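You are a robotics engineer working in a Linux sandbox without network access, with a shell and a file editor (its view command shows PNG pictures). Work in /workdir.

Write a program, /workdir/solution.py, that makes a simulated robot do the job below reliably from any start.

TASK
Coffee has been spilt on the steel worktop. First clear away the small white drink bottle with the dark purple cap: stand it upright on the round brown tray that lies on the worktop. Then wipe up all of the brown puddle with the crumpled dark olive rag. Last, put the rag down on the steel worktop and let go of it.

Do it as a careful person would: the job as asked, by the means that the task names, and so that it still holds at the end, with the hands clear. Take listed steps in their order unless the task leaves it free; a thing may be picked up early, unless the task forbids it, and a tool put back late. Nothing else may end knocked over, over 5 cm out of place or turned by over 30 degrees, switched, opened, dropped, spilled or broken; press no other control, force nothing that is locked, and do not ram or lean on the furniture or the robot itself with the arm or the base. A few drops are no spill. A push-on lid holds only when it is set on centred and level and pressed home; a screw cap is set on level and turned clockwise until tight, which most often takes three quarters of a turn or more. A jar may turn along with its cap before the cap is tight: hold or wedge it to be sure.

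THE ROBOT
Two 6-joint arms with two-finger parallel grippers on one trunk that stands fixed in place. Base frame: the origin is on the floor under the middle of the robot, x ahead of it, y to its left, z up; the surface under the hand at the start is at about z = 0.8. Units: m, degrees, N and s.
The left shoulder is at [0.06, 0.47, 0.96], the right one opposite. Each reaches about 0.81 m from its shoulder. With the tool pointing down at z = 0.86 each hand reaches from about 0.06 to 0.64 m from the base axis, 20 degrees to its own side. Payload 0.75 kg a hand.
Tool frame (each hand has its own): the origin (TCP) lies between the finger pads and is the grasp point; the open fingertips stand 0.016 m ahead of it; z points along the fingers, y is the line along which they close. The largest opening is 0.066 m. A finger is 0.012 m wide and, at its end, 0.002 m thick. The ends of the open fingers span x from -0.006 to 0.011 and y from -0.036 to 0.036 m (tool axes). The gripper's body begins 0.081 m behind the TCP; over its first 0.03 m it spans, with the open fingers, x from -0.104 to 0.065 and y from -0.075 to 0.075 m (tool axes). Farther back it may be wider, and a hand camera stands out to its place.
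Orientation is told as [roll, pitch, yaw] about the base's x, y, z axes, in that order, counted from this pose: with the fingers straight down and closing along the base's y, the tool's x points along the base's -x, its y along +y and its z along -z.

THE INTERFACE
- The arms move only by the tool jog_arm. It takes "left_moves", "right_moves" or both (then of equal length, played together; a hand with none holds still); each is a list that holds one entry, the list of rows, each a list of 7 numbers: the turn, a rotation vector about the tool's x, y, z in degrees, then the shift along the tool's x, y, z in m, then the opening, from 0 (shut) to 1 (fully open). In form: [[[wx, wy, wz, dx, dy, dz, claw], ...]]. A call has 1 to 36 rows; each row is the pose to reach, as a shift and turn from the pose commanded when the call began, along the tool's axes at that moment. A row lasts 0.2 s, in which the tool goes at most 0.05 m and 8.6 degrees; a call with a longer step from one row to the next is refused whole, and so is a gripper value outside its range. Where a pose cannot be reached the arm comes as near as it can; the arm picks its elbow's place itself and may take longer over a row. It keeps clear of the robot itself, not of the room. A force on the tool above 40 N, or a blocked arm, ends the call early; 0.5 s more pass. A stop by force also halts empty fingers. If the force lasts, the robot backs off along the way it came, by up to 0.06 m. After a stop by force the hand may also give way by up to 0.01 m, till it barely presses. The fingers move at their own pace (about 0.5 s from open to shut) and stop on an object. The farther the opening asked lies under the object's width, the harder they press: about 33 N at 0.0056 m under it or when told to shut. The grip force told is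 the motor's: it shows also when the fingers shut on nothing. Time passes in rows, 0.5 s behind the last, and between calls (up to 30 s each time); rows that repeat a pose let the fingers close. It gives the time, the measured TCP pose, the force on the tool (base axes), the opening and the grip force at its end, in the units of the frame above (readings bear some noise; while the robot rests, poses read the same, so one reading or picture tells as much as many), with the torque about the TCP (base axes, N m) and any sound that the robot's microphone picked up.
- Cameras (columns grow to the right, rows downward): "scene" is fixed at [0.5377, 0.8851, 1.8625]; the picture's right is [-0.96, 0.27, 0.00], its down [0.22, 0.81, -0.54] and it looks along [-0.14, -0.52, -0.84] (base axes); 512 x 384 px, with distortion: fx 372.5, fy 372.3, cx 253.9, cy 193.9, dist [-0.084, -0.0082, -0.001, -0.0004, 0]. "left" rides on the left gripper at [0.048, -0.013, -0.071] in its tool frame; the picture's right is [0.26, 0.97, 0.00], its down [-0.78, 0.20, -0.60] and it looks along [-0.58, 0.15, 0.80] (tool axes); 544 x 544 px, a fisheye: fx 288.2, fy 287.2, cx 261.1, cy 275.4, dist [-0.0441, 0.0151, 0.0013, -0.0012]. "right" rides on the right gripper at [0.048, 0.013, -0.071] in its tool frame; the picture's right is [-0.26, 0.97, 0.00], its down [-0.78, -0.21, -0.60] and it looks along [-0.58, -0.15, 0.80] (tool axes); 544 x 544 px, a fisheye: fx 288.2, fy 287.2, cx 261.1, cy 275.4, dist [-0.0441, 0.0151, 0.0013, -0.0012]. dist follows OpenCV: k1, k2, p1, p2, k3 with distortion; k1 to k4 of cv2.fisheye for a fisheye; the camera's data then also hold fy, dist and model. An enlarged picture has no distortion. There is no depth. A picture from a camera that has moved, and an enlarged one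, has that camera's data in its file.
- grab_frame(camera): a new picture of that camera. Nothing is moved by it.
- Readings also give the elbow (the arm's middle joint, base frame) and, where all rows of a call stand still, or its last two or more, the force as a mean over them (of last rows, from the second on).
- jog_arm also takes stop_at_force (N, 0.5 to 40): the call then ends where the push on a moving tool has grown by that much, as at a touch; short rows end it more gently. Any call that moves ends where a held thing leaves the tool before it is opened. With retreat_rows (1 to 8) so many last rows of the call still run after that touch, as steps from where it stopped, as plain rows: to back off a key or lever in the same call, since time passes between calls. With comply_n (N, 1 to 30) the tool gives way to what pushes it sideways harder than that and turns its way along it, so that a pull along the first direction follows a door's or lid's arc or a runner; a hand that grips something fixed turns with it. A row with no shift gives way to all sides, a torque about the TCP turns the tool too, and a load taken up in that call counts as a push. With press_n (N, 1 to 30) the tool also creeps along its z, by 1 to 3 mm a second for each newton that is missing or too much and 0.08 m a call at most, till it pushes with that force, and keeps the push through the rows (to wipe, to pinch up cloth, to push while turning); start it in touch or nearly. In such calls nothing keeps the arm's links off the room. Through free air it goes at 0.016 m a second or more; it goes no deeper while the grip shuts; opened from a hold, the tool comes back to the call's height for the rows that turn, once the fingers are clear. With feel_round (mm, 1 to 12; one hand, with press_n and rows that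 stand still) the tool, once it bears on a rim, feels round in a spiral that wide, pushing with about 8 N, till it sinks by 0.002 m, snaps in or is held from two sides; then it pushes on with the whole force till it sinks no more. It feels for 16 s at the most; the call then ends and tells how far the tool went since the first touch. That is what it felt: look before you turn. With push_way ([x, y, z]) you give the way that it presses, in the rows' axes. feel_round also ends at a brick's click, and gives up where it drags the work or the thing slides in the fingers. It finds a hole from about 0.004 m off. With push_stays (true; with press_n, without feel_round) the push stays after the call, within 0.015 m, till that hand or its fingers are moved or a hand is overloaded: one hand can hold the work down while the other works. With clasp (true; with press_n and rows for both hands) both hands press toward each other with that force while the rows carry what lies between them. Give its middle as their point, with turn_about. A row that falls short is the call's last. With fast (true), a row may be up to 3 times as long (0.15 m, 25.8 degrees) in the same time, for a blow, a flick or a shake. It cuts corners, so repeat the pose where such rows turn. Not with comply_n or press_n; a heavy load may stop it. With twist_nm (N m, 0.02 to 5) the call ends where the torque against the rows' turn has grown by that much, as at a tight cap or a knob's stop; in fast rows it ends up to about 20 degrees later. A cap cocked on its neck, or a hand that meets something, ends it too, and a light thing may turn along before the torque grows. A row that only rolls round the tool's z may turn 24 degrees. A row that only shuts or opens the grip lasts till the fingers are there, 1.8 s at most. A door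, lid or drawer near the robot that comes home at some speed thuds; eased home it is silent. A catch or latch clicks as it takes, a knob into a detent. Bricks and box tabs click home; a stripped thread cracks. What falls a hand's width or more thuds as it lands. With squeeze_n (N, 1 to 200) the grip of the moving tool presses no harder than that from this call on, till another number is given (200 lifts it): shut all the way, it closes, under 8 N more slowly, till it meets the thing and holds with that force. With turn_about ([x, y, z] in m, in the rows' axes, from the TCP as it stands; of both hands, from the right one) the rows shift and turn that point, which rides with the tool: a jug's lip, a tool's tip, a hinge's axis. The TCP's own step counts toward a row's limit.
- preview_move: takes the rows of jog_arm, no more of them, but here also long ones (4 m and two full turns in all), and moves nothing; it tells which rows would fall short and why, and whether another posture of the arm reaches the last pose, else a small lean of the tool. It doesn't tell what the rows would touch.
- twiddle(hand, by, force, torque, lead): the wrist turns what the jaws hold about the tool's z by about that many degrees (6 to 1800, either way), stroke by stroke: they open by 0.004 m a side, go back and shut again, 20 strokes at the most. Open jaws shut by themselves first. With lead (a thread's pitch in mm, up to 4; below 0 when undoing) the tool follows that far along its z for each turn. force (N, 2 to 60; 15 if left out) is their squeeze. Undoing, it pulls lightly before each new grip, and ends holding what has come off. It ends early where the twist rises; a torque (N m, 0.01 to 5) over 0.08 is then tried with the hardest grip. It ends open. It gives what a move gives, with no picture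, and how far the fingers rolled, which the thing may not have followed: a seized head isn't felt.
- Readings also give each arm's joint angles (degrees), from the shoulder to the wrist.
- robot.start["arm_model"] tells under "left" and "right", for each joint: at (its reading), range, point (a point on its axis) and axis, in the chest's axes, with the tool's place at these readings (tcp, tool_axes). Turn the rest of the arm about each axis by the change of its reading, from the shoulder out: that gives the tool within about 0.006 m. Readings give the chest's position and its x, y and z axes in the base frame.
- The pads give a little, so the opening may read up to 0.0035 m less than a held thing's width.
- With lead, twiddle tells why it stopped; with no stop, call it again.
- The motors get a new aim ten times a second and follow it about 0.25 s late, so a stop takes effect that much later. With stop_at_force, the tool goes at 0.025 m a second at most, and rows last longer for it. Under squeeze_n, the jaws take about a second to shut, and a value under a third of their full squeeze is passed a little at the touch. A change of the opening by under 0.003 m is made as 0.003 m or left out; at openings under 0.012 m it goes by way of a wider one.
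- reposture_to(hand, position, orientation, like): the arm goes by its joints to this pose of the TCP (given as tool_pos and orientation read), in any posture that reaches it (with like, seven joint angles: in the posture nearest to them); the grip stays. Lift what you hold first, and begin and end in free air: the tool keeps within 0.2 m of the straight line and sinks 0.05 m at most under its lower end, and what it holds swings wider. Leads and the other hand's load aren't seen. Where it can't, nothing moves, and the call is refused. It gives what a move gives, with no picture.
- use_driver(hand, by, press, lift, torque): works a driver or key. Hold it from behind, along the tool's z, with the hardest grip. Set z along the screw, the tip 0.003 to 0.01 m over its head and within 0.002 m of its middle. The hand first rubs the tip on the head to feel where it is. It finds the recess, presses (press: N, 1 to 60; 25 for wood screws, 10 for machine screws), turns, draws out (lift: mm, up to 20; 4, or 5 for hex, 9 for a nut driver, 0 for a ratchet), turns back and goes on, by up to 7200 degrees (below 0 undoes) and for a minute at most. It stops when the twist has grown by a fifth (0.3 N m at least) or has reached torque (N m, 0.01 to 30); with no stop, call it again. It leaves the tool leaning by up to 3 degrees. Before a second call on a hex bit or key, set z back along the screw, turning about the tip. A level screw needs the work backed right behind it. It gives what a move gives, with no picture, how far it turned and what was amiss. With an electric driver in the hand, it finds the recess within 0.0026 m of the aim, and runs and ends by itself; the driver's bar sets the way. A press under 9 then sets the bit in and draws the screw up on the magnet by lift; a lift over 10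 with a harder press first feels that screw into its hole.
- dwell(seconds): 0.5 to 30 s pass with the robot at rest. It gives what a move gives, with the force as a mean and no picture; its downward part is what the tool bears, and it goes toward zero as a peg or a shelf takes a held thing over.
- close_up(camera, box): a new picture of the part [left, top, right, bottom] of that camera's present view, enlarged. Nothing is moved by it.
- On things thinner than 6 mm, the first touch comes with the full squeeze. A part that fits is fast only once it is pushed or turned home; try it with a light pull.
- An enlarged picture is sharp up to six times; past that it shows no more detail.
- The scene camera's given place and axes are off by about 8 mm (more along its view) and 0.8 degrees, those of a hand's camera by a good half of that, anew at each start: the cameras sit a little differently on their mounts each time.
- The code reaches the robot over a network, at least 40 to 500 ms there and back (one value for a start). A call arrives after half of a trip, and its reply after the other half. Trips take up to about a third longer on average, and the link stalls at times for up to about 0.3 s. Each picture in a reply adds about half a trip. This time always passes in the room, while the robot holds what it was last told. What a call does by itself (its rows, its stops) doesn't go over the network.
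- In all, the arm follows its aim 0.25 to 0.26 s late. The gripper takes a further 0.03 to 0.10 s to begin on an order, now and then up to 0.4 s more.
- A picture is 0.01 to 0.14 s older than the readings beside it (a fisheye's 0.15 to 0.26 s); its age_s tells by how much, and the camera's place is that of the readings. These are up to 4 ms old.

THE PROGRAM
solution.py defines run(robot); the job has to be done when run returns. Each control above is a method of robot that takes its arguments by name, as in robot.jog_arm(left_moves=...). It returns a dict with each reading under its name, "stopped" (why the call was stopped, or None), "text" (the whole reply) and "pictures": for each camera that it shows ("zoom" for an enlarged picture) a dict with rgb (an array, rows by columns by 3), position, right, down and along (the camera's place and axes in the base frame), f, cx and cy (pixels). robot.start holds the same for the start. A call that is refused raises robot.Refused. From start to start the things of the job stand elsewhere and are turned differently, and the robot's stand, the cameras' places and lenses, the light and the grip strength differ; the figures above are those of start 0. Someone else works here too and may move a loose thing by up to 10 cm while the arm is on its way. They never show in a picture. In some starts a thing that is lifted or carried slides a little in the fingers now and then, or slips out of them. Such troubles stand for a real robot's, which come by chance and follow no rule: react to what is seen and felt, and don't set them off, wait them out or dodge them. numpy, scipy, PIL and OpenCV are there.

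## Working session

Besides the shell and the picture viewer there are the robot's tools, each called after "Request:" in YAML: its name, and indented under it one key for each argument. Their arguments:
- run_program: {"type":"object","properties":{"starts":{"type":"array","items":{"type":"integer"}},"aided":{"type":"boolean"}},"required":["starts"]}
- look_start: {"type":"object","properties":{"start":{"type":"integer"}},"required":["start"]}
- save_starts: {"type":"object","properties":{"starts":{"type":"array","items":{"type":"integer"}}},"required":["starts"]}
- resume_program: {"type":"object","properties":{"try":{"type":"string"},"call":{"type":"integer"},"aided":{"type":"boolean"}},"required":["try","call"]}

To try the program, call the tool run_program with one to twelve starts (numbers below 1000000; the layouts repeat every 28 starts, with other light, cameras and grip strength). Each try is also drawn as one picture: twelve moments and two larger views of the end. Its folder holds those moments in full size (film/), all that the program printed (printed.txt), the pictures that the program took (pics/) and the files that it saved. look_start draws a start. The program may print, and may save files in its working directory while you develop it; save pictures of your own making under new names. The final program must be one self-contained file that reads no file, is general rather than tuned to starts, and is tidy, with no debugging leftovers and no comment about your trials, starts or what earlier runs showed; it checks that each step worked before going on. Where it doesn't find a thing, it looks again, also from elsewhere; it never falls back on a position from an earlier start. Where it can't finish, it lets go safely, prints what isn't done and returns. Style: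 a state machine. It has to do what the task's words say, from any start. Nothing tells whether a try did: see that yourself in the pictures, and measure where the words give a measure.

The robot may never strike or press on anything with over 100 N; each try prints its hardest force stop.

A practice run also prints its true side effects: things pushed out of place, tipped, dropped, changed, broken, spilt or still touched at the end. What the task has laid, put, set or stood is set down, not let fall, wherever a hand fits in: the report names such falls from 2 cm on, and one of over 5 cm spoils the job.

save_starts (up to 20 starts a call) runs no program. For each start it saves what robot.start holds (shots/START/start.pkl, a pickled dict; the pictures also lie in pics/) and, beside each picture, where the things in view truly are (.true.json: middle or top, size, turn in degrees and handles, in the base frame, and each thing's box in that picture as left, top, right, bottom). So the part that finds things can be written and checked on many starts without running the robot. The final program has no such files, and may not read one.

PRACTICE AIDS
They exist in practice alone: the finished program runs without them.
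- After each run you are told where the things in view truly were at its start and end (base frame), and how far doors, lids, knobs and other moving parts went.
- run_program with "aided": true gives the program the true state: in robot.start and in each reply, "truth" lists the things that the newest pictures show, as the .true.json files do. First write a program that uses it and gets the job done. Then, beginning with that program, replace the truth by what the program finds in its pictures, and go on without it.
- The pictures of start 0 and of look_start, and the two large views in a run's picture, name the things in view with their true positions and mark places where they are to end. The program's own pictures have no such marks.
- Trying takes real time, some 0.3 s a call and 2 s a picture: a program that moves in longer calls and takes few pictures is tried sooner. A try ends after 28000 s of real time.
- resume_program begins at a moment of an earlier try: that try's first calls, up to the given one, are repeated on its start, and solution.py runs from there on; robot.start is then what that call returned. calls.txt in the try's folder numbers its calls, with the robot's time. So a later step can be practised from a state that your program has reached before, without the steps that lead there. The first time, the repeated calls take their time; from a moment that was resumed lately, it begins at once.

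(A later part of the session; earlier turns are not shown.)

View /workdir/tmp/a.png

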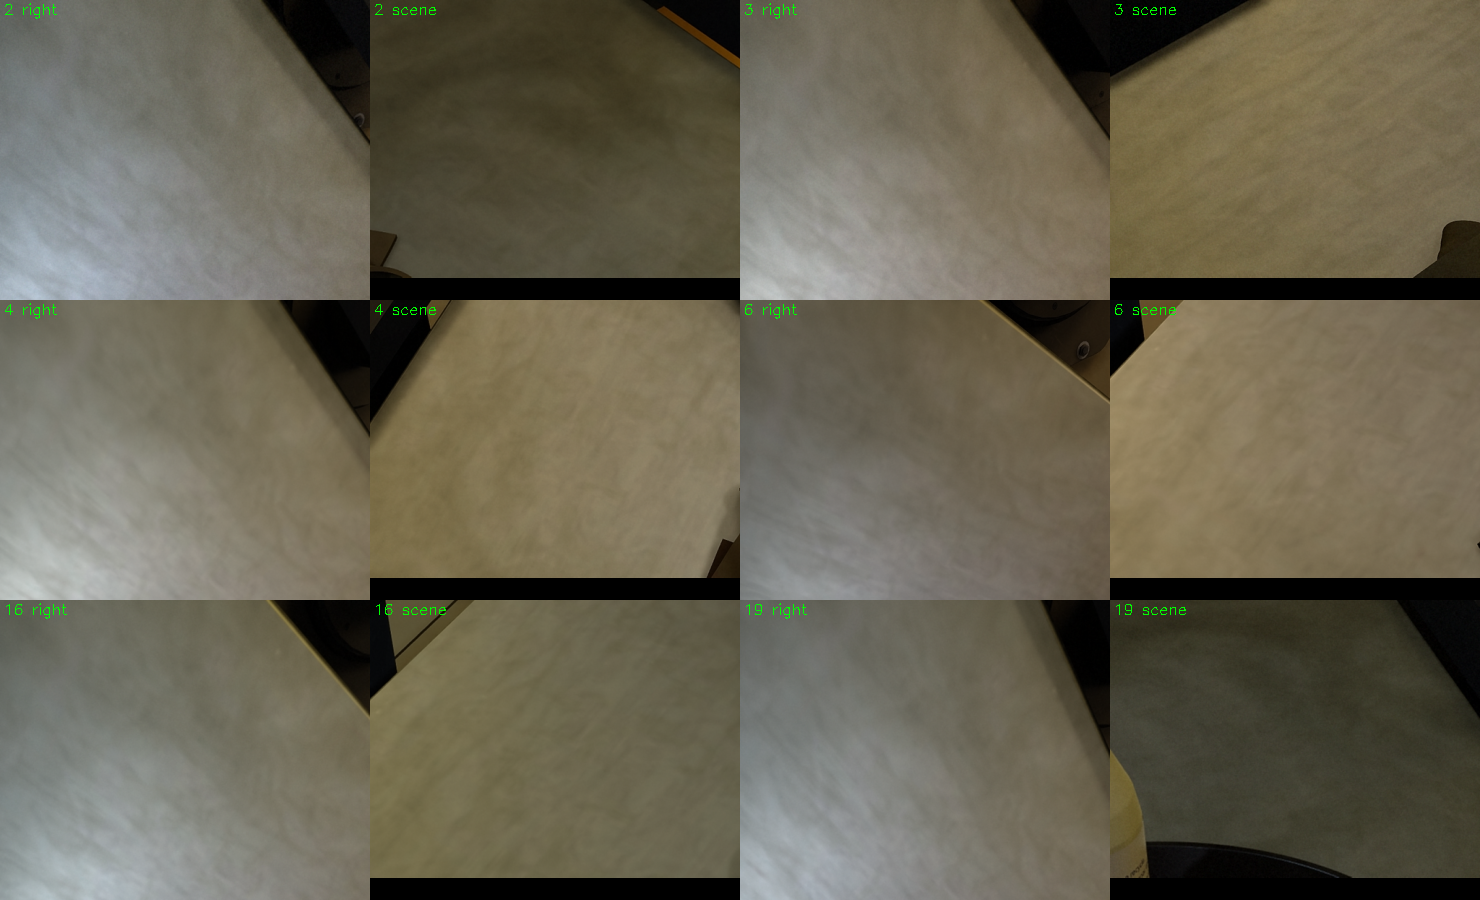

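```bash
cd /workdir && for s in 2 6 19; do echo "#### $s"; sed -n '/== grasp_cap/,/== check_bottle/p' runs/009_start$s/trace.txt | sed -e "s/, ('serv.*//" | cut -c1-150; done
```

```text
#### 2
== grasp_cap
  9 t15.0 l n7 d[ 0.005 -0.002  0.08 ] [0.4013, -0.0435, 1.0176] [0.1, -40.0, -56.5] F [-11.1, 19.3, -4.0] op 0.066  
  10 grab_frame {'camera': 'left'} [('yogh', [0.415, -0.067, 0.893], 0)
     find_cap [ 0.4144 -0.0692  0.9807]
  11 t17.2 l n5 d[ 0.002 -0.003  0.047] [0.4152, -0.07, 0.9797] [-0.1, -40.0, -56.7] F [-13.3, 22.0, -2.7] op 0.066  
  12 grab_frame {'camera': 'left'} [('yogh', [0.415, -0.067, 0.893], 0)
     find_cap [ 0.4138 -0.0694  0.9805]
  13 t19.1 l n3 d[0. 0. 0.] [0.4154, -0.0713, 0.9811] [0.4, -40.2, -57.0] F [-7.6, 13.2, -0.2] op 0.0389  
== carry_bottle
  14 t21.2 l n7 d[-0.028  0.    -0.033] [0.4154, -0.0712, 1.0101] [0.0, -38.7, -56.7] F [-14.1, 21.6, -11.7] op 0.0388  
  15 t22.6 l n3 d[-0.009 -0.    -0.011] [0.4162, -0.0717, 1.012] [0.2, -38.9, -56.8] F [1.5, 1.0, -5.8] op 0.0388  
  16 t23.9 l n3 d[-0.007 -0.    -0.01 ] [0.4158, -0.0724, 1.0132] [0.7, -39.2, -57.1] F [9.4, -12.6, -5.7] op 0.0388  
  17 t25.2 l n3 d[-0.006  0.    -0.009] [0.415, -0.0732, 1.0252] [0.6, -40.6, -57.4] F [15.4, -24.9, -0.3] op 0.0388  
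  18 t30.5 l n23 d[ 0.138  0.188 -0.115] [0.4753, 0.1808, 1.0284] [-1.9, -41.2, -34.0] F [17.2, -12.1, -1.1] op 0.0388  
  19 grab_frame {'camera': 'scene'} [('yogh', [0.474, 0.181, 0.942], 3)
     find_tray [0.475 0.18  0.805]
== set_bottle_down
  20 t33.0 l n7 d[0.018 0.001 0.021] [0.4745, 0.1816, 1.0152] [-2.0, -42.7, -33.8] F [7.2, -5.3, 2.9] op 0.0387  
  21 t33.9 l n1 d[0.003 0.    0.004] [0.4743, 0.1812, 1.0129] [-2.0, -43.0, -34.0] F [5.2, -5.1, 4.1] op 0.0387  
  22 t34.8 l n1 d[0.003 0.    0.004] [0.474, 0.1817, 1.0105] [-2.0, -43.3, -33.9] F [3.0, -3.5, 4.2] op 0.0387  
  23 t35.9 l n1 d[0.003 0.    0.004] [0.474, 0.1818, 1.0072] [-1.9, -43.5, -34.0] F [1.0, -2.1, 5.9] op 0.0387  
  24 t36.8 l n1 d[0.003 0.    0.004] [0.4737, 0.1817, 1.0022] [-1.9, -43.5, -34.0] F [1.7, -2.9, 4.9] op 0.0387  
  25 t37.7 l n1 d[0.003 0.    0.004] [0.4738, 0.1817, 0.9972] [-1.9, -43.5, -34.1] F [1.6, -2.6, 3.9] op 0.0387  
  26 t38.6 l n1 d[0.003 0.    0.004] [0.4741, 0.1815, 0.9923] [-1.9, -43.5, -34.0] F [1.3, -2.6, 5.4] op 0.0387  
  27 t39.6 l n1 d[0.003 0.    0.004] [0.4743, 0.1814, 0.9875] [-1.9, -43.5, -34.0] F [2.1, -2.2, 5.0] op 0.0387  
  28 t40.5 l n1 d[0.003 0.    0.004] [0.4749, 0.1809, 0.9861] [-2.0, -44.1, -33.9] F [2.4, -3.6, 7.5] op 0.0386  
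  29 t42.9 l n3 d[0. 0. 0.] [0.4753, 0.1811, 0.9861] [-1.7, -44.2, -34.1] F [3.3, -1.5, 2.7] op 0.0656  
  30 t44.6 l n5 d[-0.  -0.  -0.1] [0.4213, 0.2202, 1.0461] [-1.8, -43.1, -34.3] F [13.5, -8.9, 1.1] op 0.0656  
== check_bottle
#### 6
== grasp_cap
  9 t14.9 l n8 d[-0.004 -0.001  0.087] [0.4407, -0.0191, 1.0183] [-0.1, -39.8, -52.0] F [-11.3, 15.4, -2.6] op 0.066  
  10 grab_frame {'camera': 'left'} [('yogh', [0.459, -0.048, 0.893], 0)
     find_cap [ 0.4625 -0.0482  0.977 ]
  11 t17.0 l n6 d[-0.002 -0.001  0.055] [0.4632, -0.0485, 0.9775] [0.0, -39.7, -52.0] F [-14.4, 17.2, -2.4] op 0.066  
  12 grab_frame {'camera': 'left'} [('yogh', [0.459, -0.048, 0.893], 0)
     find_cap [ 0.4637 -0.0479  0.9779]
  13 t18.9 l n3 d[0. 0. 0.] [0.4631, -0.0509, 0.9789] [-0.9, -40.2, -51.5] F [-14.4, 18.6, -0.3] op 0.0372  
== carry_bottle
  14 t20.9 l n7 d[-0.028 -0.001 -0.033] [0.4635, -0.05, 1.0139] [-0.4, -39.2, -52.1] F [-18.3, 22.3, -10.7] op 0.0372  
  15 t22.2 l n3 d[-0.005 -0.001 -0.006] [0.4653, -0.0508, 1.0154] [-0.5, -39.9, -51.5] F [5.5, -7.2, 2.5] op 0.0372  
  16 t23.2 l n2 d[-0.003 -0.002 -0.006] [0.4633, -0.0521, 1.0153] [-1.3, -39.7, -51.3] F [-9.0, 12.4, -10.4] op 0.0372  
  17 t24.3 l n2 d[-0.003  0.    -0.006] [0.4639, -0.0512, 1.0157] [-0.8, -39.6, -51.6] F [8.9, -10.7, -2.2] op 0.0372  
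  18 t25.3 l n2 d[-0.003 -0.001 -0.005] [0.4636, -0.0514, 1.0159] [-0.4, -39.6, -51.9] F [15.2, -17.9, -2.3] op 0.0372  
  19 t26.4 l n2 d[-0.003 -0.    -0.005] [0.4607, -0.0512, 1.0203] [-1.6, -40.0, -51.1] F [20.4, -26.9, 2.9] op 0.0372  
  20 t31.6 l n23 d[ 0.112  0.206 -0.102] [0.5311, 0.196, 1.0235] [-3.2, -40.7, -28.1] F [16.4, -9.1, -3.5] op 0.037  
  21 grab_frame {'camera': 'scene'} [('yogh', [0.526, 0.197, 0.939], 1)
     find_tray [0.53  0.195 0.805]
== set_bottle_down
  22 t33.7 l n6 d[0.016 0.001 0.019] [0.5305, 0.1969, 1.0117] [-3.4, -41.8, -27.7] F [8.6, -5.8, 0.8] op 0.0372  
  23 t34.5 l n1 d[0.003 0.    0.004] [0.5307, 0.1972, 1.0095] [-3.4, -42.1, -27.6] F [7.0, -4.9, 1.7] op 0.037  
  24 t35.4 l n1 d[0.003 0.    0.004] [0.5303, 0.1972, 1.0069] [-3.4, -42.3, -27.6] F [5.0, -4.3, 1.7] op 0.037  
  25 t36.2 l n1 d[0.003 0.    0.004] [0.5297, 0.1975, 1.0036] [-3.4, -42.5, -27.6] F [3.5, -3.1, 1.9] op 0.037  
  26 t37.1 l n1 d[0.003 0.    0.004] [0.5292, 0.1977, 1.0003] [-3.4, -42.8, -27.7] F [1.6, -1.8, 2.5] op 0.037  
  27 t37.9 l n1 d[0.003 0.    0.004] [0.529, 0.1976, 0.997] [-3.4, -42.8, -27.8] F [1.1, -1.5, 3.1] op 0.037  
  28 t38.8 l n1 d[0.003 0.    0.004] [0.5297, 0.1976, 0.9922] [-3.4, -42.9, -27.8] F [1.3, -1.6, 4.6] op 0.037  
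  29 t39.6 l n1 d[0.003 0.    0.004] [0.5298, 0.1973, 0.988] [-3.4, -42.9, -27.8] F [0.8, -1.3, 3.2] op 0.037  
  30 t40.5 l n1 d[0.003 0.    0.004] [0.5309, 0.1967, 0.9839] [-3.4, -43.2, -27.8] F [1.5, -1.5, 5.4] op 0.037  
  31 t41.4 l n1 d[0.003 0.    0.004] [0.5322, 0.1963, 0.9839] [-3.6, -43.8, -27.7] F [2.3, -1.7, 7.6] op 0.0368  
  32 t42.8 l n3 d[0. 0. 0.] [0.5308, 0.1969, 0.9809] [-4.0, -43.5, -27.5] F [-0.5, -0.8, 6.6] op 0.066  
  33 t44.5 l n5 d[ 0.   0.  -0.1] [0.4762, 0.2326, 1.0404] [-4.0, -42.4, -27.5] F [12.8, -7.8, 0.1] op 0.066  
== check_bottle
#### 19
== grasp_cap
  8 t13.9 l n7 d[0.013 0.001 0.068] [0.3851, 0.0114, 1.0215] [0.1, -40.1, -54.7] F [-9.5, 15.4, -2.5] op 0.0661  
  9 grab_frame {'camera': 'left'} [('yogh', [0.402, -0.01, 0.893], 0)
     find_cap [ 0.395  -0.0156  0.9843]
  10 t15.9 l n5 d[ 0.003 -0.008  0.046] [0.3959, -0.0161, 0.9849] [0.1, -39.8, -55.0] F [-8.3, 13.0, -0.6] op 0.0661  
  11 grab_frame {'camera': 'left'} [('yogh', [0.402, -0.01, 0.893], 0)
     find_cap [ 0.3933 -0.0168  0.9844]
  12 t17.7 l n3 d[0. 0. 0.] [0.3967, -0.0169, 0.9852] [0.1, -40.1, -55.0] F [-4.0, 6.8, 2.4] op 0.0384  
== carry_bottle
  13 t19.9 l n7 d[-0.028  0.    -0.033] [0.3966, -0.0174, 1.0084] [0.2, -38.2, -55.1] F [-6.9, 9.4, -11.4] op 0.0384  
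  14 t21.4 l n4 d[-0.012  0.    -0.016] [0.3969, -0.0189, 1.0134] [0.0, -38.5, -54.9] F [0.8, 0.1, -13.9] op 0.0384  
  15 t22.7 l n3 d[-0.008  0.001 -0.013] [0.3966, -0.018, 1.0315] [0.1, -40.5, -55.0] F [9.5, -14.8, -4.1] op 0.0384  
  16 t27.4 l n20 d[ 0.101  0.187 -0.081] [0.4758, 0.1954, 1.0312] [-2.0, -40.9, -32.0] F [15.8, -11.9, -0.4] op 0.0381  
  17 grab_frame {'camera': 'scene'} [('yogh', [0.479, 0.196, 0.939], 3)
     find_tray [0.475 0.2   0.805]
== set_bottle_down
  18 t29.6 l n6 d[0.017 0.001 0.02 ] [0.4754, 0.196, 1.0193] [-2.1, -42.6, -31.9] F [6.1, -4.8, 2.0] op 0.0381  
  19 t30.6 l n1 d[0.003 0.    0.004] [0.4754, 0.1963, 1.0168] [-2.1, -42.8, -31.9] F [4.5, -3.4, 3.5] op 0.0381  
  20 t31.5 l n1 d[0.003 0.    0.004] [0.4749, 0.1965, 1.0141] [-2.1, -43.1, -31.9] F [3.3, -3.5, 4.0] op 0.0381  
  21 t32.4 l n1 d[0.003 0.    0.004] [0.4742, 0.1967, 1.0106] [-2.1, -43.3, -31.9] F [2.5, -1.8, 4.6] op 0.0381  
  22 t33.3 l n1 d[0.003 0.    0.004] [0.4744, 0.1967, 1.0064] [-2.1, -43.4, -31.9] F [0.8, -2.3, 5.4] op 0.0381  
  23 t34.2 l n1 d[0.003 0.    0.004] [0.4745, 0.1966, 1.0017] [-2.1, -43.4, -31.9] F [1.7, -1.8, 5.5] op 0.0381  
  24 t35.1 l n1 d[0.003 0.    0.004] [0.4748, 0.1964, 0.9976] [-2.1, -43.5, -31.9] F [1.8, -1.7, 4.1] op 0.0381  
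  25 t36.0 l n1 d[0.003 0.    0.004] [0.4742, 0.1969, 0.9923] [-2.1, -43.4, -31.9] F [0.4, -1.1, 5.3] op 0.0381  
  26 t36.9 l n1 d[0.003 0.    0.004] [0.475, 0.1965, 0.9922] [-2.1, -44.1, -32.0] F [0.5, -1.6, 8.4] op 0.0381  
  27 t38.5 l n3 d[0. 0. 0.] [0.4753, 0.1964, 0.9918] [-2.0, -44.2, -32.0] F [1.2, -0.1, 6.2] op 0.0661  
  28 t40.1 l n5 d[-0.  -0.  -0.1] [0.4212, 0.2326, 1.052] [-2.0, -42.9, -31.9] F [12.6, -8.5, 2.1] op 0.0661  
== check_bottle
```

```bash
cd /workdir && for s in 3 ; do echo "#### $s"; sed -n '/== find_spill/,$p' runs/009_start$s/trace.txt | sed -e "s/\[('yogh.*('wipi/(wipi/" | cut -c1-170; done; for s in 4 19; do sed -n '/== find_spill/,/== locate/p' runs/009_start$s/trace.txt | sed -e "s/\[('.*//" | cut -c1-170; done;  sed -n '/== locate_rag/,/== wipe/p' runs/009_start6/trace.txt | sed -e "s/\[('yogh.*('wipi/(wipi/" | cut -c1-170 | head -24
```

```text
#### 3
== find_spill
  39 t62.4 r n13 d[-0.059  0.289  0.065] [0.3289, -0.184, 1.0362] [-0.6, -9.6, 46.8] F [-9.7, -11.1, -6.5] op 0.0661  
  40 grab_frame {'camera': 'right'} (wipi', [0.528, -0.125, 0.814], None)]
     find_puddle [ 0.332 -0.152] core [ 0.327 -0.142] A66 d0.035 r0.31 y0.61 l-0.80 e1.00
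== locate_rag
  41 t65.5 r n8 d[-0.141 -0.108  0.025] [0.5062, -0.1502, 1.0373] [0.2, -10.1, 35.8] F [-24.3, -16.9, -12.5] op 0.0661  
  42 grab_frame {'camera': 'right'} (wipi', [0.528, -0.125, 0.814], None)]
     find_rag [ 0.531 -0.132] core [ 0.541 -0.122] A156 d0.050 r0.08 y0.28 l-0.95 e1.00
== pinch_rag
  43 t68.2 r n6 d[-0.027  0.002  0.104] [0.5417, -0.1227, 0.9399] [0.1, -5.1, 35.9] F [-23.6, -17.3, -5.4] op 0.0661  
  44 grab_frame {'camera': 'right'} (wipi', [0.528, -0.125, 0.814], None)]
     find_rag [ 0.532 -0.13 ] core [ 0.536 -0.125] A144 d0.050 r0.11 y0.28 l-0.87 e0.92
  45 t70.5 r n4 d[0.011 0.001 0.059] [0.5348, -0.1261, 0.8577] [0.1, -2.9, 35.9] F [15.8, 11.5, -3.3] op 0.0661  
  46 t71.8 r n2 d[-0.003  0.    -0.022] [0.5362, -0.1249, 0.8806] [-0.1, -5.0, 35.9] F [30.1, 21.5, 1.8] op 0.0661  
  47 grab_frame {'camera': 'right'} (wipi', [0.528, -0.125, 0.814], None)]
     find_rag [ 0.533 -0.129] core [ 0.532 -0.137] A125 d0.042 r0.10 y0.30 l-0.82 e0.87
  48 t74.0 r n4 d[0.003 0.    0.03 ] [0.5371, -0.1241, 0.8619] [-0.1, -6.0, 35.9] F [16.6, 12.7, 2.2] op 0.0661  
  49 t75.1 r n1 d[0.001 0.    0.005] [0.5376, -0.1236, 0.8586] [-0.1, -6.3, 35.9] F [17.2, 11.4, 3.0] op 0.0661  
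  50 t76.2 r n1 d[0.001 0.    0.005] [0.538, -0.1232, 0.8569] [-0.1, -6.6, 36.0] F [13.2, 9.0, 4.0] op 0.0661  
  51 t77.2 r n1 d[0.001 0.    0.005] [0.5391, -0.1222, 0.8568] [-0.1, -7.0, 36.0] F [9.4, 7.1, 6.0] op 0.0661  
  52 t78.3 r n1 d[0.001 0.    0.005] [0.5391, -0.1225, 0.8526] [-0.1, -7.1, 35.9] F [9.5, 5.7, 4.6] op 0.0661  
  53 t79.4 r n1 d[0.001 0.    0.005] [0.5399, -0.1218, 0.851] [-0.1, -7.5, 36.0] F [5.7, 4.3, 6.1] op 0.0661  
  54 t80.5 r n1 d[0.001 0.    0.005] [0.5394, -0.1221, 0.8456] [-0.1, -7.4, 36.0] F [1.8, 0.9, 6.2] op 0.0661  
  55 t81.5 r n1 d[0.001 0.    0.005] [0.5393, -0.1221, 0.8406] [-0.1, -7.4, 36.0] F [3.3, 3.2, 4.6] op 0.0661  
  56 t82.6 r n1 d[0.001 0.    0.005] [0.5397, -0.1217, 0.8361] [-0.1, -7.5, 36.0] F [7.8, 4.5, 6.5] op 0.0661  
  57 t83.7 r n1 d[0.001 0.    0.005] [0.5394, -0.122, 0.8316] [-0.1, -7.6, 36.0] F [5.8, 4.4, 5.8] op 0.0661  
  58 t84.9 r n1 d[0.001 0.    0.005] [0.5398, -0.1218, 0.8278] [-0.1, -7.6, 36.0] F [3.7, 3.1, 6.6] op 0.0661  
  59 t86.0 r n1 d[0.001 0.    0.005] [0.5402, -0.1212, 0.8258] [-0.1, -7.9, 36.0] F [7.4, 5.3, 9.6] op 0.0661  
  60 t87.0 r n1 d[0.001 0.    0.005] [0.5412, -0.1204, 0.8249] [-0.1, -8.4, 36.0] F [7.1, 5.7, 11.9] op 0.0661  
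  61 t89.7 r n3 d[0. 0. 0.] [0.5396, -0.1185, 0.8246] [0.1, -8.4, 36.1] F [0.2, 0.8, 11.3] op 0.0137  
  62 t92.5 r n10 d[-0.017  0.    -0.114] [0.5369, -0.1215, 0.9025] [0.1, -4.8, 36.1] F [-9.8, -6.8, -8.6] op 0.0133  
  63 t94.2 r n4 d[-0.007  0.001 -0.037] [0.5398, -0.1197, 0.9374] [0.0, -7.9, 35.9] F [-2.3, -2.1, -8.6] op 0.0133  
== wipe
  64 t96.9 r n9 d[ 0.186  0.096 -0.028] [0.3342, -0.1524, 0.9479] [-0.8, -1.3, 48.8] F [12.9, 13.8, 1.0] op 0.0133  
  65 t99.5 r n9 d[0.004 0.003 0.098] [0.3337, -0.1488, 0.8654] [-0.4, -2.0, 49.0] F [2.9, 2.8, 6.1] op 0.0133  
  66 t100.6 r n1 d[0.    0.    0.005] [0.334, -0.1482, 0.8604] [-0.4, -2.0, 49.0] F [2.7, 3.7, 6.6] op 0.0133  
  67 t101.7 r n1 d[0.    0.    0.005] [0.3341, -0.148, 0.8548] [-0.3, -2.0, 49.0] F [2.8, 3.2, 6.9] op 0.0133  
  68 t102.8 r n1 d[0.    0.    0.005] [0.3336, -0.1488, 0.8492] [-0.3, -2.0, 49.1] F [3.0, 3.2, 6.1] op 0.0133  
  69 t103.8 r n1 d[0.    0.    0.005] [0.3341, -0.1482, 0.8442] [-0.3, -2.1, 49.1] F [4.1, 3.2, 6.3] op 0.0133  
  70 t104.9 r n1 d[0.    0.    0.005] [0.3337, -0.1487, 0.8395] [-0.3, -2.1, 49.1] F [2.7, 4.4, 6.2] op 0.0133  
  71 t106.0 r n1 d[0.    0.    0.005] [0.3342, -0.148, 0.8342] [-0.3, -2.1, 49.1] F [2.2, 3.2, 5.7] op 0.0133  
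  72 t107.1 r n1 d[0.    0.    0.005] [0.3343, -0.1477, 0.8297] [-0.3, -2.1, 49.1] F [1.1, 1.5, 7.1] op 0.0133  
  73 t108.2 r n1 d[0.    0.    0.005] [0.3348, -0.1473, 0.8267] [-0.3, -2.4, 49.1] F [2.3, 3.0, 9.3] op 0.0133  
  74 t109.2 r n1 d[0.    0.    0.005] [0.3349, -0.147, 0.8248] [-0.3, -2.6, 49.1] F [-0.7, -1.3, 13.5] op 0.0133  
  75 t110.3 r n1 d[0.    0.    0.005] [0.336, -0.146, 0.8235] [-0.3, -3.1, 49.2] F [2.4, 3.1, 19.6] op 0.0133  
  76 t117.8 r n33 d[-0.041  0.065  0.002] [0.3136, -0.0795, 0.8239] [-0.3, -2.4, 49.3] F [-6.8, -16.6, 8.9] op 0.0133  
  77 t125.2 r n33 d[ 0.072 -0.03  -0.003] [0.2852, -0.1434, 0.8235] [0.1, -2.6, 49.6] F [6.6, 13.9, 9.7] op 0.0133  
  78 t132.8 r n33 d[-0.075 -0.086  0.003] [0.3959, -0.1484, 0.824] [-0.1, -2.2, 49.5] F [-14.6, -11.7, 7.8] op 0.0133  
  79 t140.0 r n32 d[ 0.082  0.125 -0.003] [0.2572, -0.1273, 0.8235] [-0.2, -2.9, 49.4] F [11.6, 12.5, 10.1] op 0.0133  
== put_rag_down
  80 t142.1 r n6 d[-0.006 -0.    -0.116] [0.2501, -0.1351, 0.9196] [-0.8, 0.4, 49.4] F [-1.3, -0.9, -11.1] op 0.0129  
  81 t145.4 r n12 d[-0.185 -0.212 -0.019] [0.5294, -0.1248, 0.9545] [1.3, -11.2, 36.8] F [-25.6, -17.1, -8.6] op 0.0129  
  82 t148.1 r n9 d[ 0.024 -0.009  0.102] [0.5338, -0.1304, 0.8565] [0.2, -10.6, 35.8] F [5.1, 4.2, 5.7] op 0.0129  
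  83 t149.2 r n1 d[ 0.001 -0.     0.005] [0.5337, -0.1305, 0.8513] [0.2, -10.7, 35.7] F [5.5, 4.0, 5.3] op 0.0129  
  84 t150.2 r n1 d[ 0.001 -0.     0.005] [0.5341, -0.1305, 0.8459] [0.2, -10.6, 35.7] F [3.4, 2.7, 4.9] op 0.0129  
  85 t151.3 r n1 d[ 0.001 -0.     0.005] [0.534, -0.1306, 0.8408] [0.2, -10.6, 35.7] F [5.6, 3.6, 5.8] op 0.0129  
  86 t152.4 r n1 d[ 0.001 -0.     0.005] [0.5343, -0.1307, 0.8363] [0.2, -10.6, 35.7] F [3.3, 2.7, 5.7] op 0.0129  
  87 t153.4 r n1 d[ 0.001 -0.     0.005] [0.5341, -0.1309, 0.8326] [0.2, -10.7, 35.7] F [5.8, 4.1, 7.2] op 0.0129  
  88 t154.5 r n1 d[ 0.001 -0.     0.005] [0.5346, -0.1304, 0.8278] [0.2, -10.8, 35.6] F [-0.2, 0.5, 6.9] op 0.0129  
  89 t155.6 r n1 d[ 0.001 -0.     0.005] [0.5353, -0.1301, 0.8258] [0.2, -11.1, 35.6] F [7.5, 5.8, 10.2] op 0.0129  
  90 t156.7 r n1 d[ 0.001 -0.     0.005] [0.5364, -0.1295, 0.8253] [0.2, -11.5, 35.6] F [4.2, 3.7, 10.8] op 0.0129  
  91 t158.6 r n3 d[0. 0. 0.] [0.5381, -0.1323, 0.8226] [0.1, -11.4, 34.6] F [2.1, 1.1, 10.5] op 0.0654  
  92 t160.4 r n5 d[ 0.   0.  -0.1] [0.5167, -0.1461, 0.8883] [0.1, -8.2, 34.5] F [5.7, 3.2, -7.1] op 0.0654  
== check_worktop
  93 t161.9 r n3 d[-0.007  0.    -0.051] [0.5151, -0.1466, 0.9383] [0.1, -7.9, 34.6] F [-3.9, -2.6, -9.1] op 0.0654  
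  94 t163.8 r n5 d[ 0.001  0.001 -0.099] [0.504, -0.1534, 1.0379] [0.1, -10.1, 35.4] F [-3.8, -2.4, -10.0] op 0.0654  
  95 grab_frame {'camera': 'right'} (wipi', [0.522, -0.137, 0.815], None)]
     find_rag [ 0.525 -0.144] core [ 0.529 -0.141] A139 d0.043 r0.15 y0.35 l-0.99 e1.00
  96 t167.1 r n9 d[ 0.178  0.091 -0.03 ] [0.3035, -0.1841, 1.0434] [-1.0, -11.0, 49.9] F [11.6, 11.5, 5.0] op 0.0654  
  97 grab_frame {'camera': 'right'} (wipi', [0.522, -0.137, 0.815], None)]
  98 grab_frame {'camera': 'right'} (wipi', [0.522, -0.137, 0.815], None)]
  99 close_up {'camera': 'right', 'box': [164, 37, 361, 211]} (wipi', [0.522, -0.137, 0.815], None)]
  100 t170.5 r n4 d[-0.011 -0.001 -0.056] [0.3016, -0.1856, 1.0975] [-1.0, -10.8, 49.8] F [-2.9, -1.7, -9.6] op 0.0654  
  101 t173.8 r n12 d[ 0.233 -0.16  -0.044] [0.2725, -0.4711, 1.1027] [1.8, -0.9, 0.1] F [7.5, 1.4, 5.2] op 0.0654  
  102 grab_frame {'camera': 'scene'} (wipi', [0.522, -0.137, 0.815], None)]
  103 close_up {'camera': 'scene', 'box': [154, 235, 254, 303]} (wipi', [0.522, -0.137, 0.815], None)]
== find_spill
  34 t46.9 r n13 d[-0.059  0.288  0.062] [0.3278, -0.1831, 1.0379] [-0.6, -9.6, 46.4] F [-7.5, -9.3, -3.8] op 0.066  
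  35 grab_frame {'camera': 'right'} 
     find_puddle [0.67  0.224] core [0.673 0.241] A86 d0.023 r0.17 y0.40 l-1.19 e0.91
  36 t49.9 r n15 d[-0.345  0.028  0.127] [0.5291, 0.0617, 0.9797] [-0.4, -40.1, 48.6] F [-7.0, -8.2, -0.5] op 0.066  
  37 t50.8 r n3 d[-0.028  0.002  0.037] [0.5298, 0.0628, 0.9796] [-0.4, -40.4, 48.6] F [-4.4, -3.9, 1.3] op 0.066  
  38 t51.6 r n3 d[-0.027  0.002  0.036] [0.53, 0.0635, 0.9781] [-0.4, -40.5, 48.9] F [-2.1, -4.6, 2.9] op 0.066  
  39 t52.4 r n3 d[-0.028  0.001  0.035] [0.53, 0.0636, 0.9782] [-0.4, -40.5, 48.9] F [-2.2, -3.2, 3.0] op 0.066  
  40 t53.2 r n3 d[-0.027  0.001  0.035] [0.5305, 0.0648, 0.9771] [-0.2, -40.7, 48.7] F [-3.3, -3.7, 2.2] op 0.066  
  41 t54.0 r n3 d[-0.027  0.001  0.033] [0.5305, 0.0651, 0.9759] [-0.2, -40.8, 48.7] F [-1.7, -3.5, 3.8] op 0.066  
  42 grab_frame {'camera': 'right'} 
     find_puddle None
  43 t56.8 r n10 d[ 0.114  0.078 -0.178] [0.339, -0.0331, 1.0203] [-0.4, -9.5, 57.7] F [12.4, 18.9, 4.2] op 0.066  
  44 grab_frame {'camera': 'right'} 
     find_puddle None
  45 t60.0 r n12 d[ 0.245 -0.141 -0.056] [0.3233, -0.3219, 1.0429] [1.2, -10.8, 29.5] F [9.7, 7.0, 2.8] op 0.066  
  46 grab_frame {'camera': 'right'} 
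     find_puddle [ 0.326 -0.141] core [ 0.32 -0.13] A69 d0.036 r0.35 y0.69 l-0.87 e1.00
  47 t62.2 r n7 d[-0.05   0.14   0.019] [0.2977, -0.1771, 1.0393] [-0.3, -10.0, 50.4] F [-6.9, -9.3, -6.2] op 0.066  
  48 grab_frame {'camera': 'right'} 
     find_puddle [ 0.319 -0.147] core [ 0.314 -0.136] A67 d0.036 r0.33 y0.68 l-0.87 e1.00
== locate_rag
== find_spill
  33 t48.5 r n13 d[-0.058  0.29   0.067] [0.3256, -0.1841, 1.0355] [-0.6, -9.5, 46.8] F [-9.0, -11.5, -4.9] op 0.0661  
  34 grab_frame {'camera': 'right'} 
     find_puddle [0.689 0.314] core [0.691 0.325] A209 d0.051 r0.17 y0.36 l-1.02 e0.99
  35 t52.0 r n18 d[-0.425  0.064  0.137] [0.4906, 0.0521, 0.997] [-0.2, -32.6, 49.6] F [-10.4, -13.2, -2.2] op 0.0661  
  36 t52.9 r n8 d[-0.118  0.014  0.108] [0.4905, 0.0529, 0.9861] [-0.2, -31.5, 49.7] F [2.0, 1.5, 1.3] op 0.0661  
  37 t53.8 r n7 d[-0.126  0.013  0.096] [0.4912, 0.0545, 0.9773] [-0.2, -31.2, 50.0] F [1.3, 1.4, -1.3] op 0.0661  
  38 t54.7 r n7 d[-0.129  0.012  0.087] [0.4918, 0.0555, 0.9751] [-0.3, -31.3, 50.1] F [1.1, 0.1, -3.3] op 0.0661  
  39 t55.5 r n7 d[-0.129  0.012  0.085] [0.4923, 0.0563, 0.9743] [-0.3, -31.5, 50.1] F [2.1, 0.9, -2.2] op 0.0661  
  40 t56.4 r n7 d[-0.129  0.011  0.084] [0.4932, 0.0579, 0.9695] [-0.3, -31.5, 50.1] F [0.1, 0.8, -6.2] op 0.0661  
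  41 grab_frame {'camera': 'right'} 
     find_puddle None
  42 t59.3 r n9 d[ 0.111  0.059 -0.147] [0.3387, -0.0356, 1.0372] [-0.3, -10.3, 57.5] F [5.1, 8.8, -2.0] op 0.0661  
  43 grab_frame {'camera': 'right'} 
     find_puddle [ 0.296 -0.082] core [ 0.292 -0.072] A67 d0.036 r0.31 y0.56 l-0.80 e1.00
  44 t61.4 r n5 d[ 0.102  0.01  -0.018] [0.2725, -0.119, 1.0413] [0.1, -10.2, 58.5] F [10.0, 15.4, 6.3] op 0.0661  
  45 grab_frame {'camera': 'right'} 
     find_puddle [ 0.301 -0.084] core [ 0.297 -0.073] A68 d0.036 r0.32 y0.65 l-0.86 e1.00
== locate_rag
== locate_rag
  40 t55.6 r n8 d[-0.143 -0.112  0.03 ] [0.5078, -0.1508, 1.0377] [0.3, -10.1, 35.9] F [-23.5, -15.3, -12.6] op 0.066  
  41 grab_frame {'camera': 'right'} (wipi', [0.578, -0.125, 0.814], None)]
     find_rag [ 0.574 -0.149] core [ 0.583 -0.138] A153 d0.050 r0.09 y0.30 l-1.02 e1.00
  42 t57.1 r n3 d[-0.013 -0.035  0.003] [0.5387, -0.1716, 1.036] [0.2, -9.9, 31.7] F [-26.8, -16.5, -12.6] op 0.066  
  43 grab_frame {'camera': 'right'} (wipi', [0.578, -0.125, 0.814], None)]
     find_rag [ 0.572 -0.151] core [ 0.58  -0.139] A148 d0.050 r0.08 y0.30 l-0.95 e1.00
== pinch_rag
  44 t59.2 r n6 d[-0.035  0.005  0.104] [0.5781, -0.144, 0.9541] [0.1, -10.8, 31.9] F [0.2, -0.4, 3.9] op 0.066  
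  45 t60.0 r n2 d[-0.001  0.003  0.015] [0.5774, -0.1427, 0.946] [-0.3, -10.1, 32.2] F [0.1, 0.5, 4.2] op 0.066  
  46 grab_frame {'camera': 'right'} (wipi', [0.578, -0.125, 0.814], None)]
     find_rag [ 0.574 -0.146] core [ 0.581 -0.136] A144 d0.050 r0.08 y0.30 l-0.90 e1.00
  47 t61.7 r n4 d[0.005 0.004 0.066] [0.5794, -0.1337, 0.8751] [0.0, -15.0, 32.9] F [-15.6, -10.8, -1.4] op 0.066  
  48 grab_frame {'camera': 'right'} (wipi', [0.578, -0.125, 0.814], None)]
     find_rag [ 0.633 -0.11 ] core [ 0.66  -0.092] A223 d0.055 r0.09 y0.35 l-0.95 e0.99
== locate_rag
  49 t63.5 r n4 d[-0.017  0.    -0.063] [0.5773, -0.1355, 0.9193] [0.0, -12.8, 32.8] F [-9.2, -5.7, -7.7] op 0.066  
  50 t65.3 r n6 d[ 0.039 -0.007 -0.1  ] [0.5325, -0.1753, 1.01] [0.1, -30.0, 32.4] F [18.0, 11.7, 3.5] op 0.066  
  51 grab_frame {'camera': 'right'} (wipi', [0.578, -0.125, 0.814], None)]
     find_rag [ 0.568 -0.15 ] core [ 0.576 -0.14 ] A139 d0.049 r0.10 y0.31 l-0.99 e1.00
  52 t67.3 r n5 d[-0.015  0.002 -0.022] [0.5314, -0.1748, 1.0543] [0.1, -11.9, 32.0] F [-24.7, -16.0, -13.5] op 0.066  
  53 grab_frame {'camera': 'right'} (wipi', [0.578, -0.125, 0.814], None)]
     find_rag [ 0.572 -0.152] core [ 0.579 -0.142] A149 d0.050 r0.08 y0.30 l-0.97 e1.00
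== pinch_rag
```

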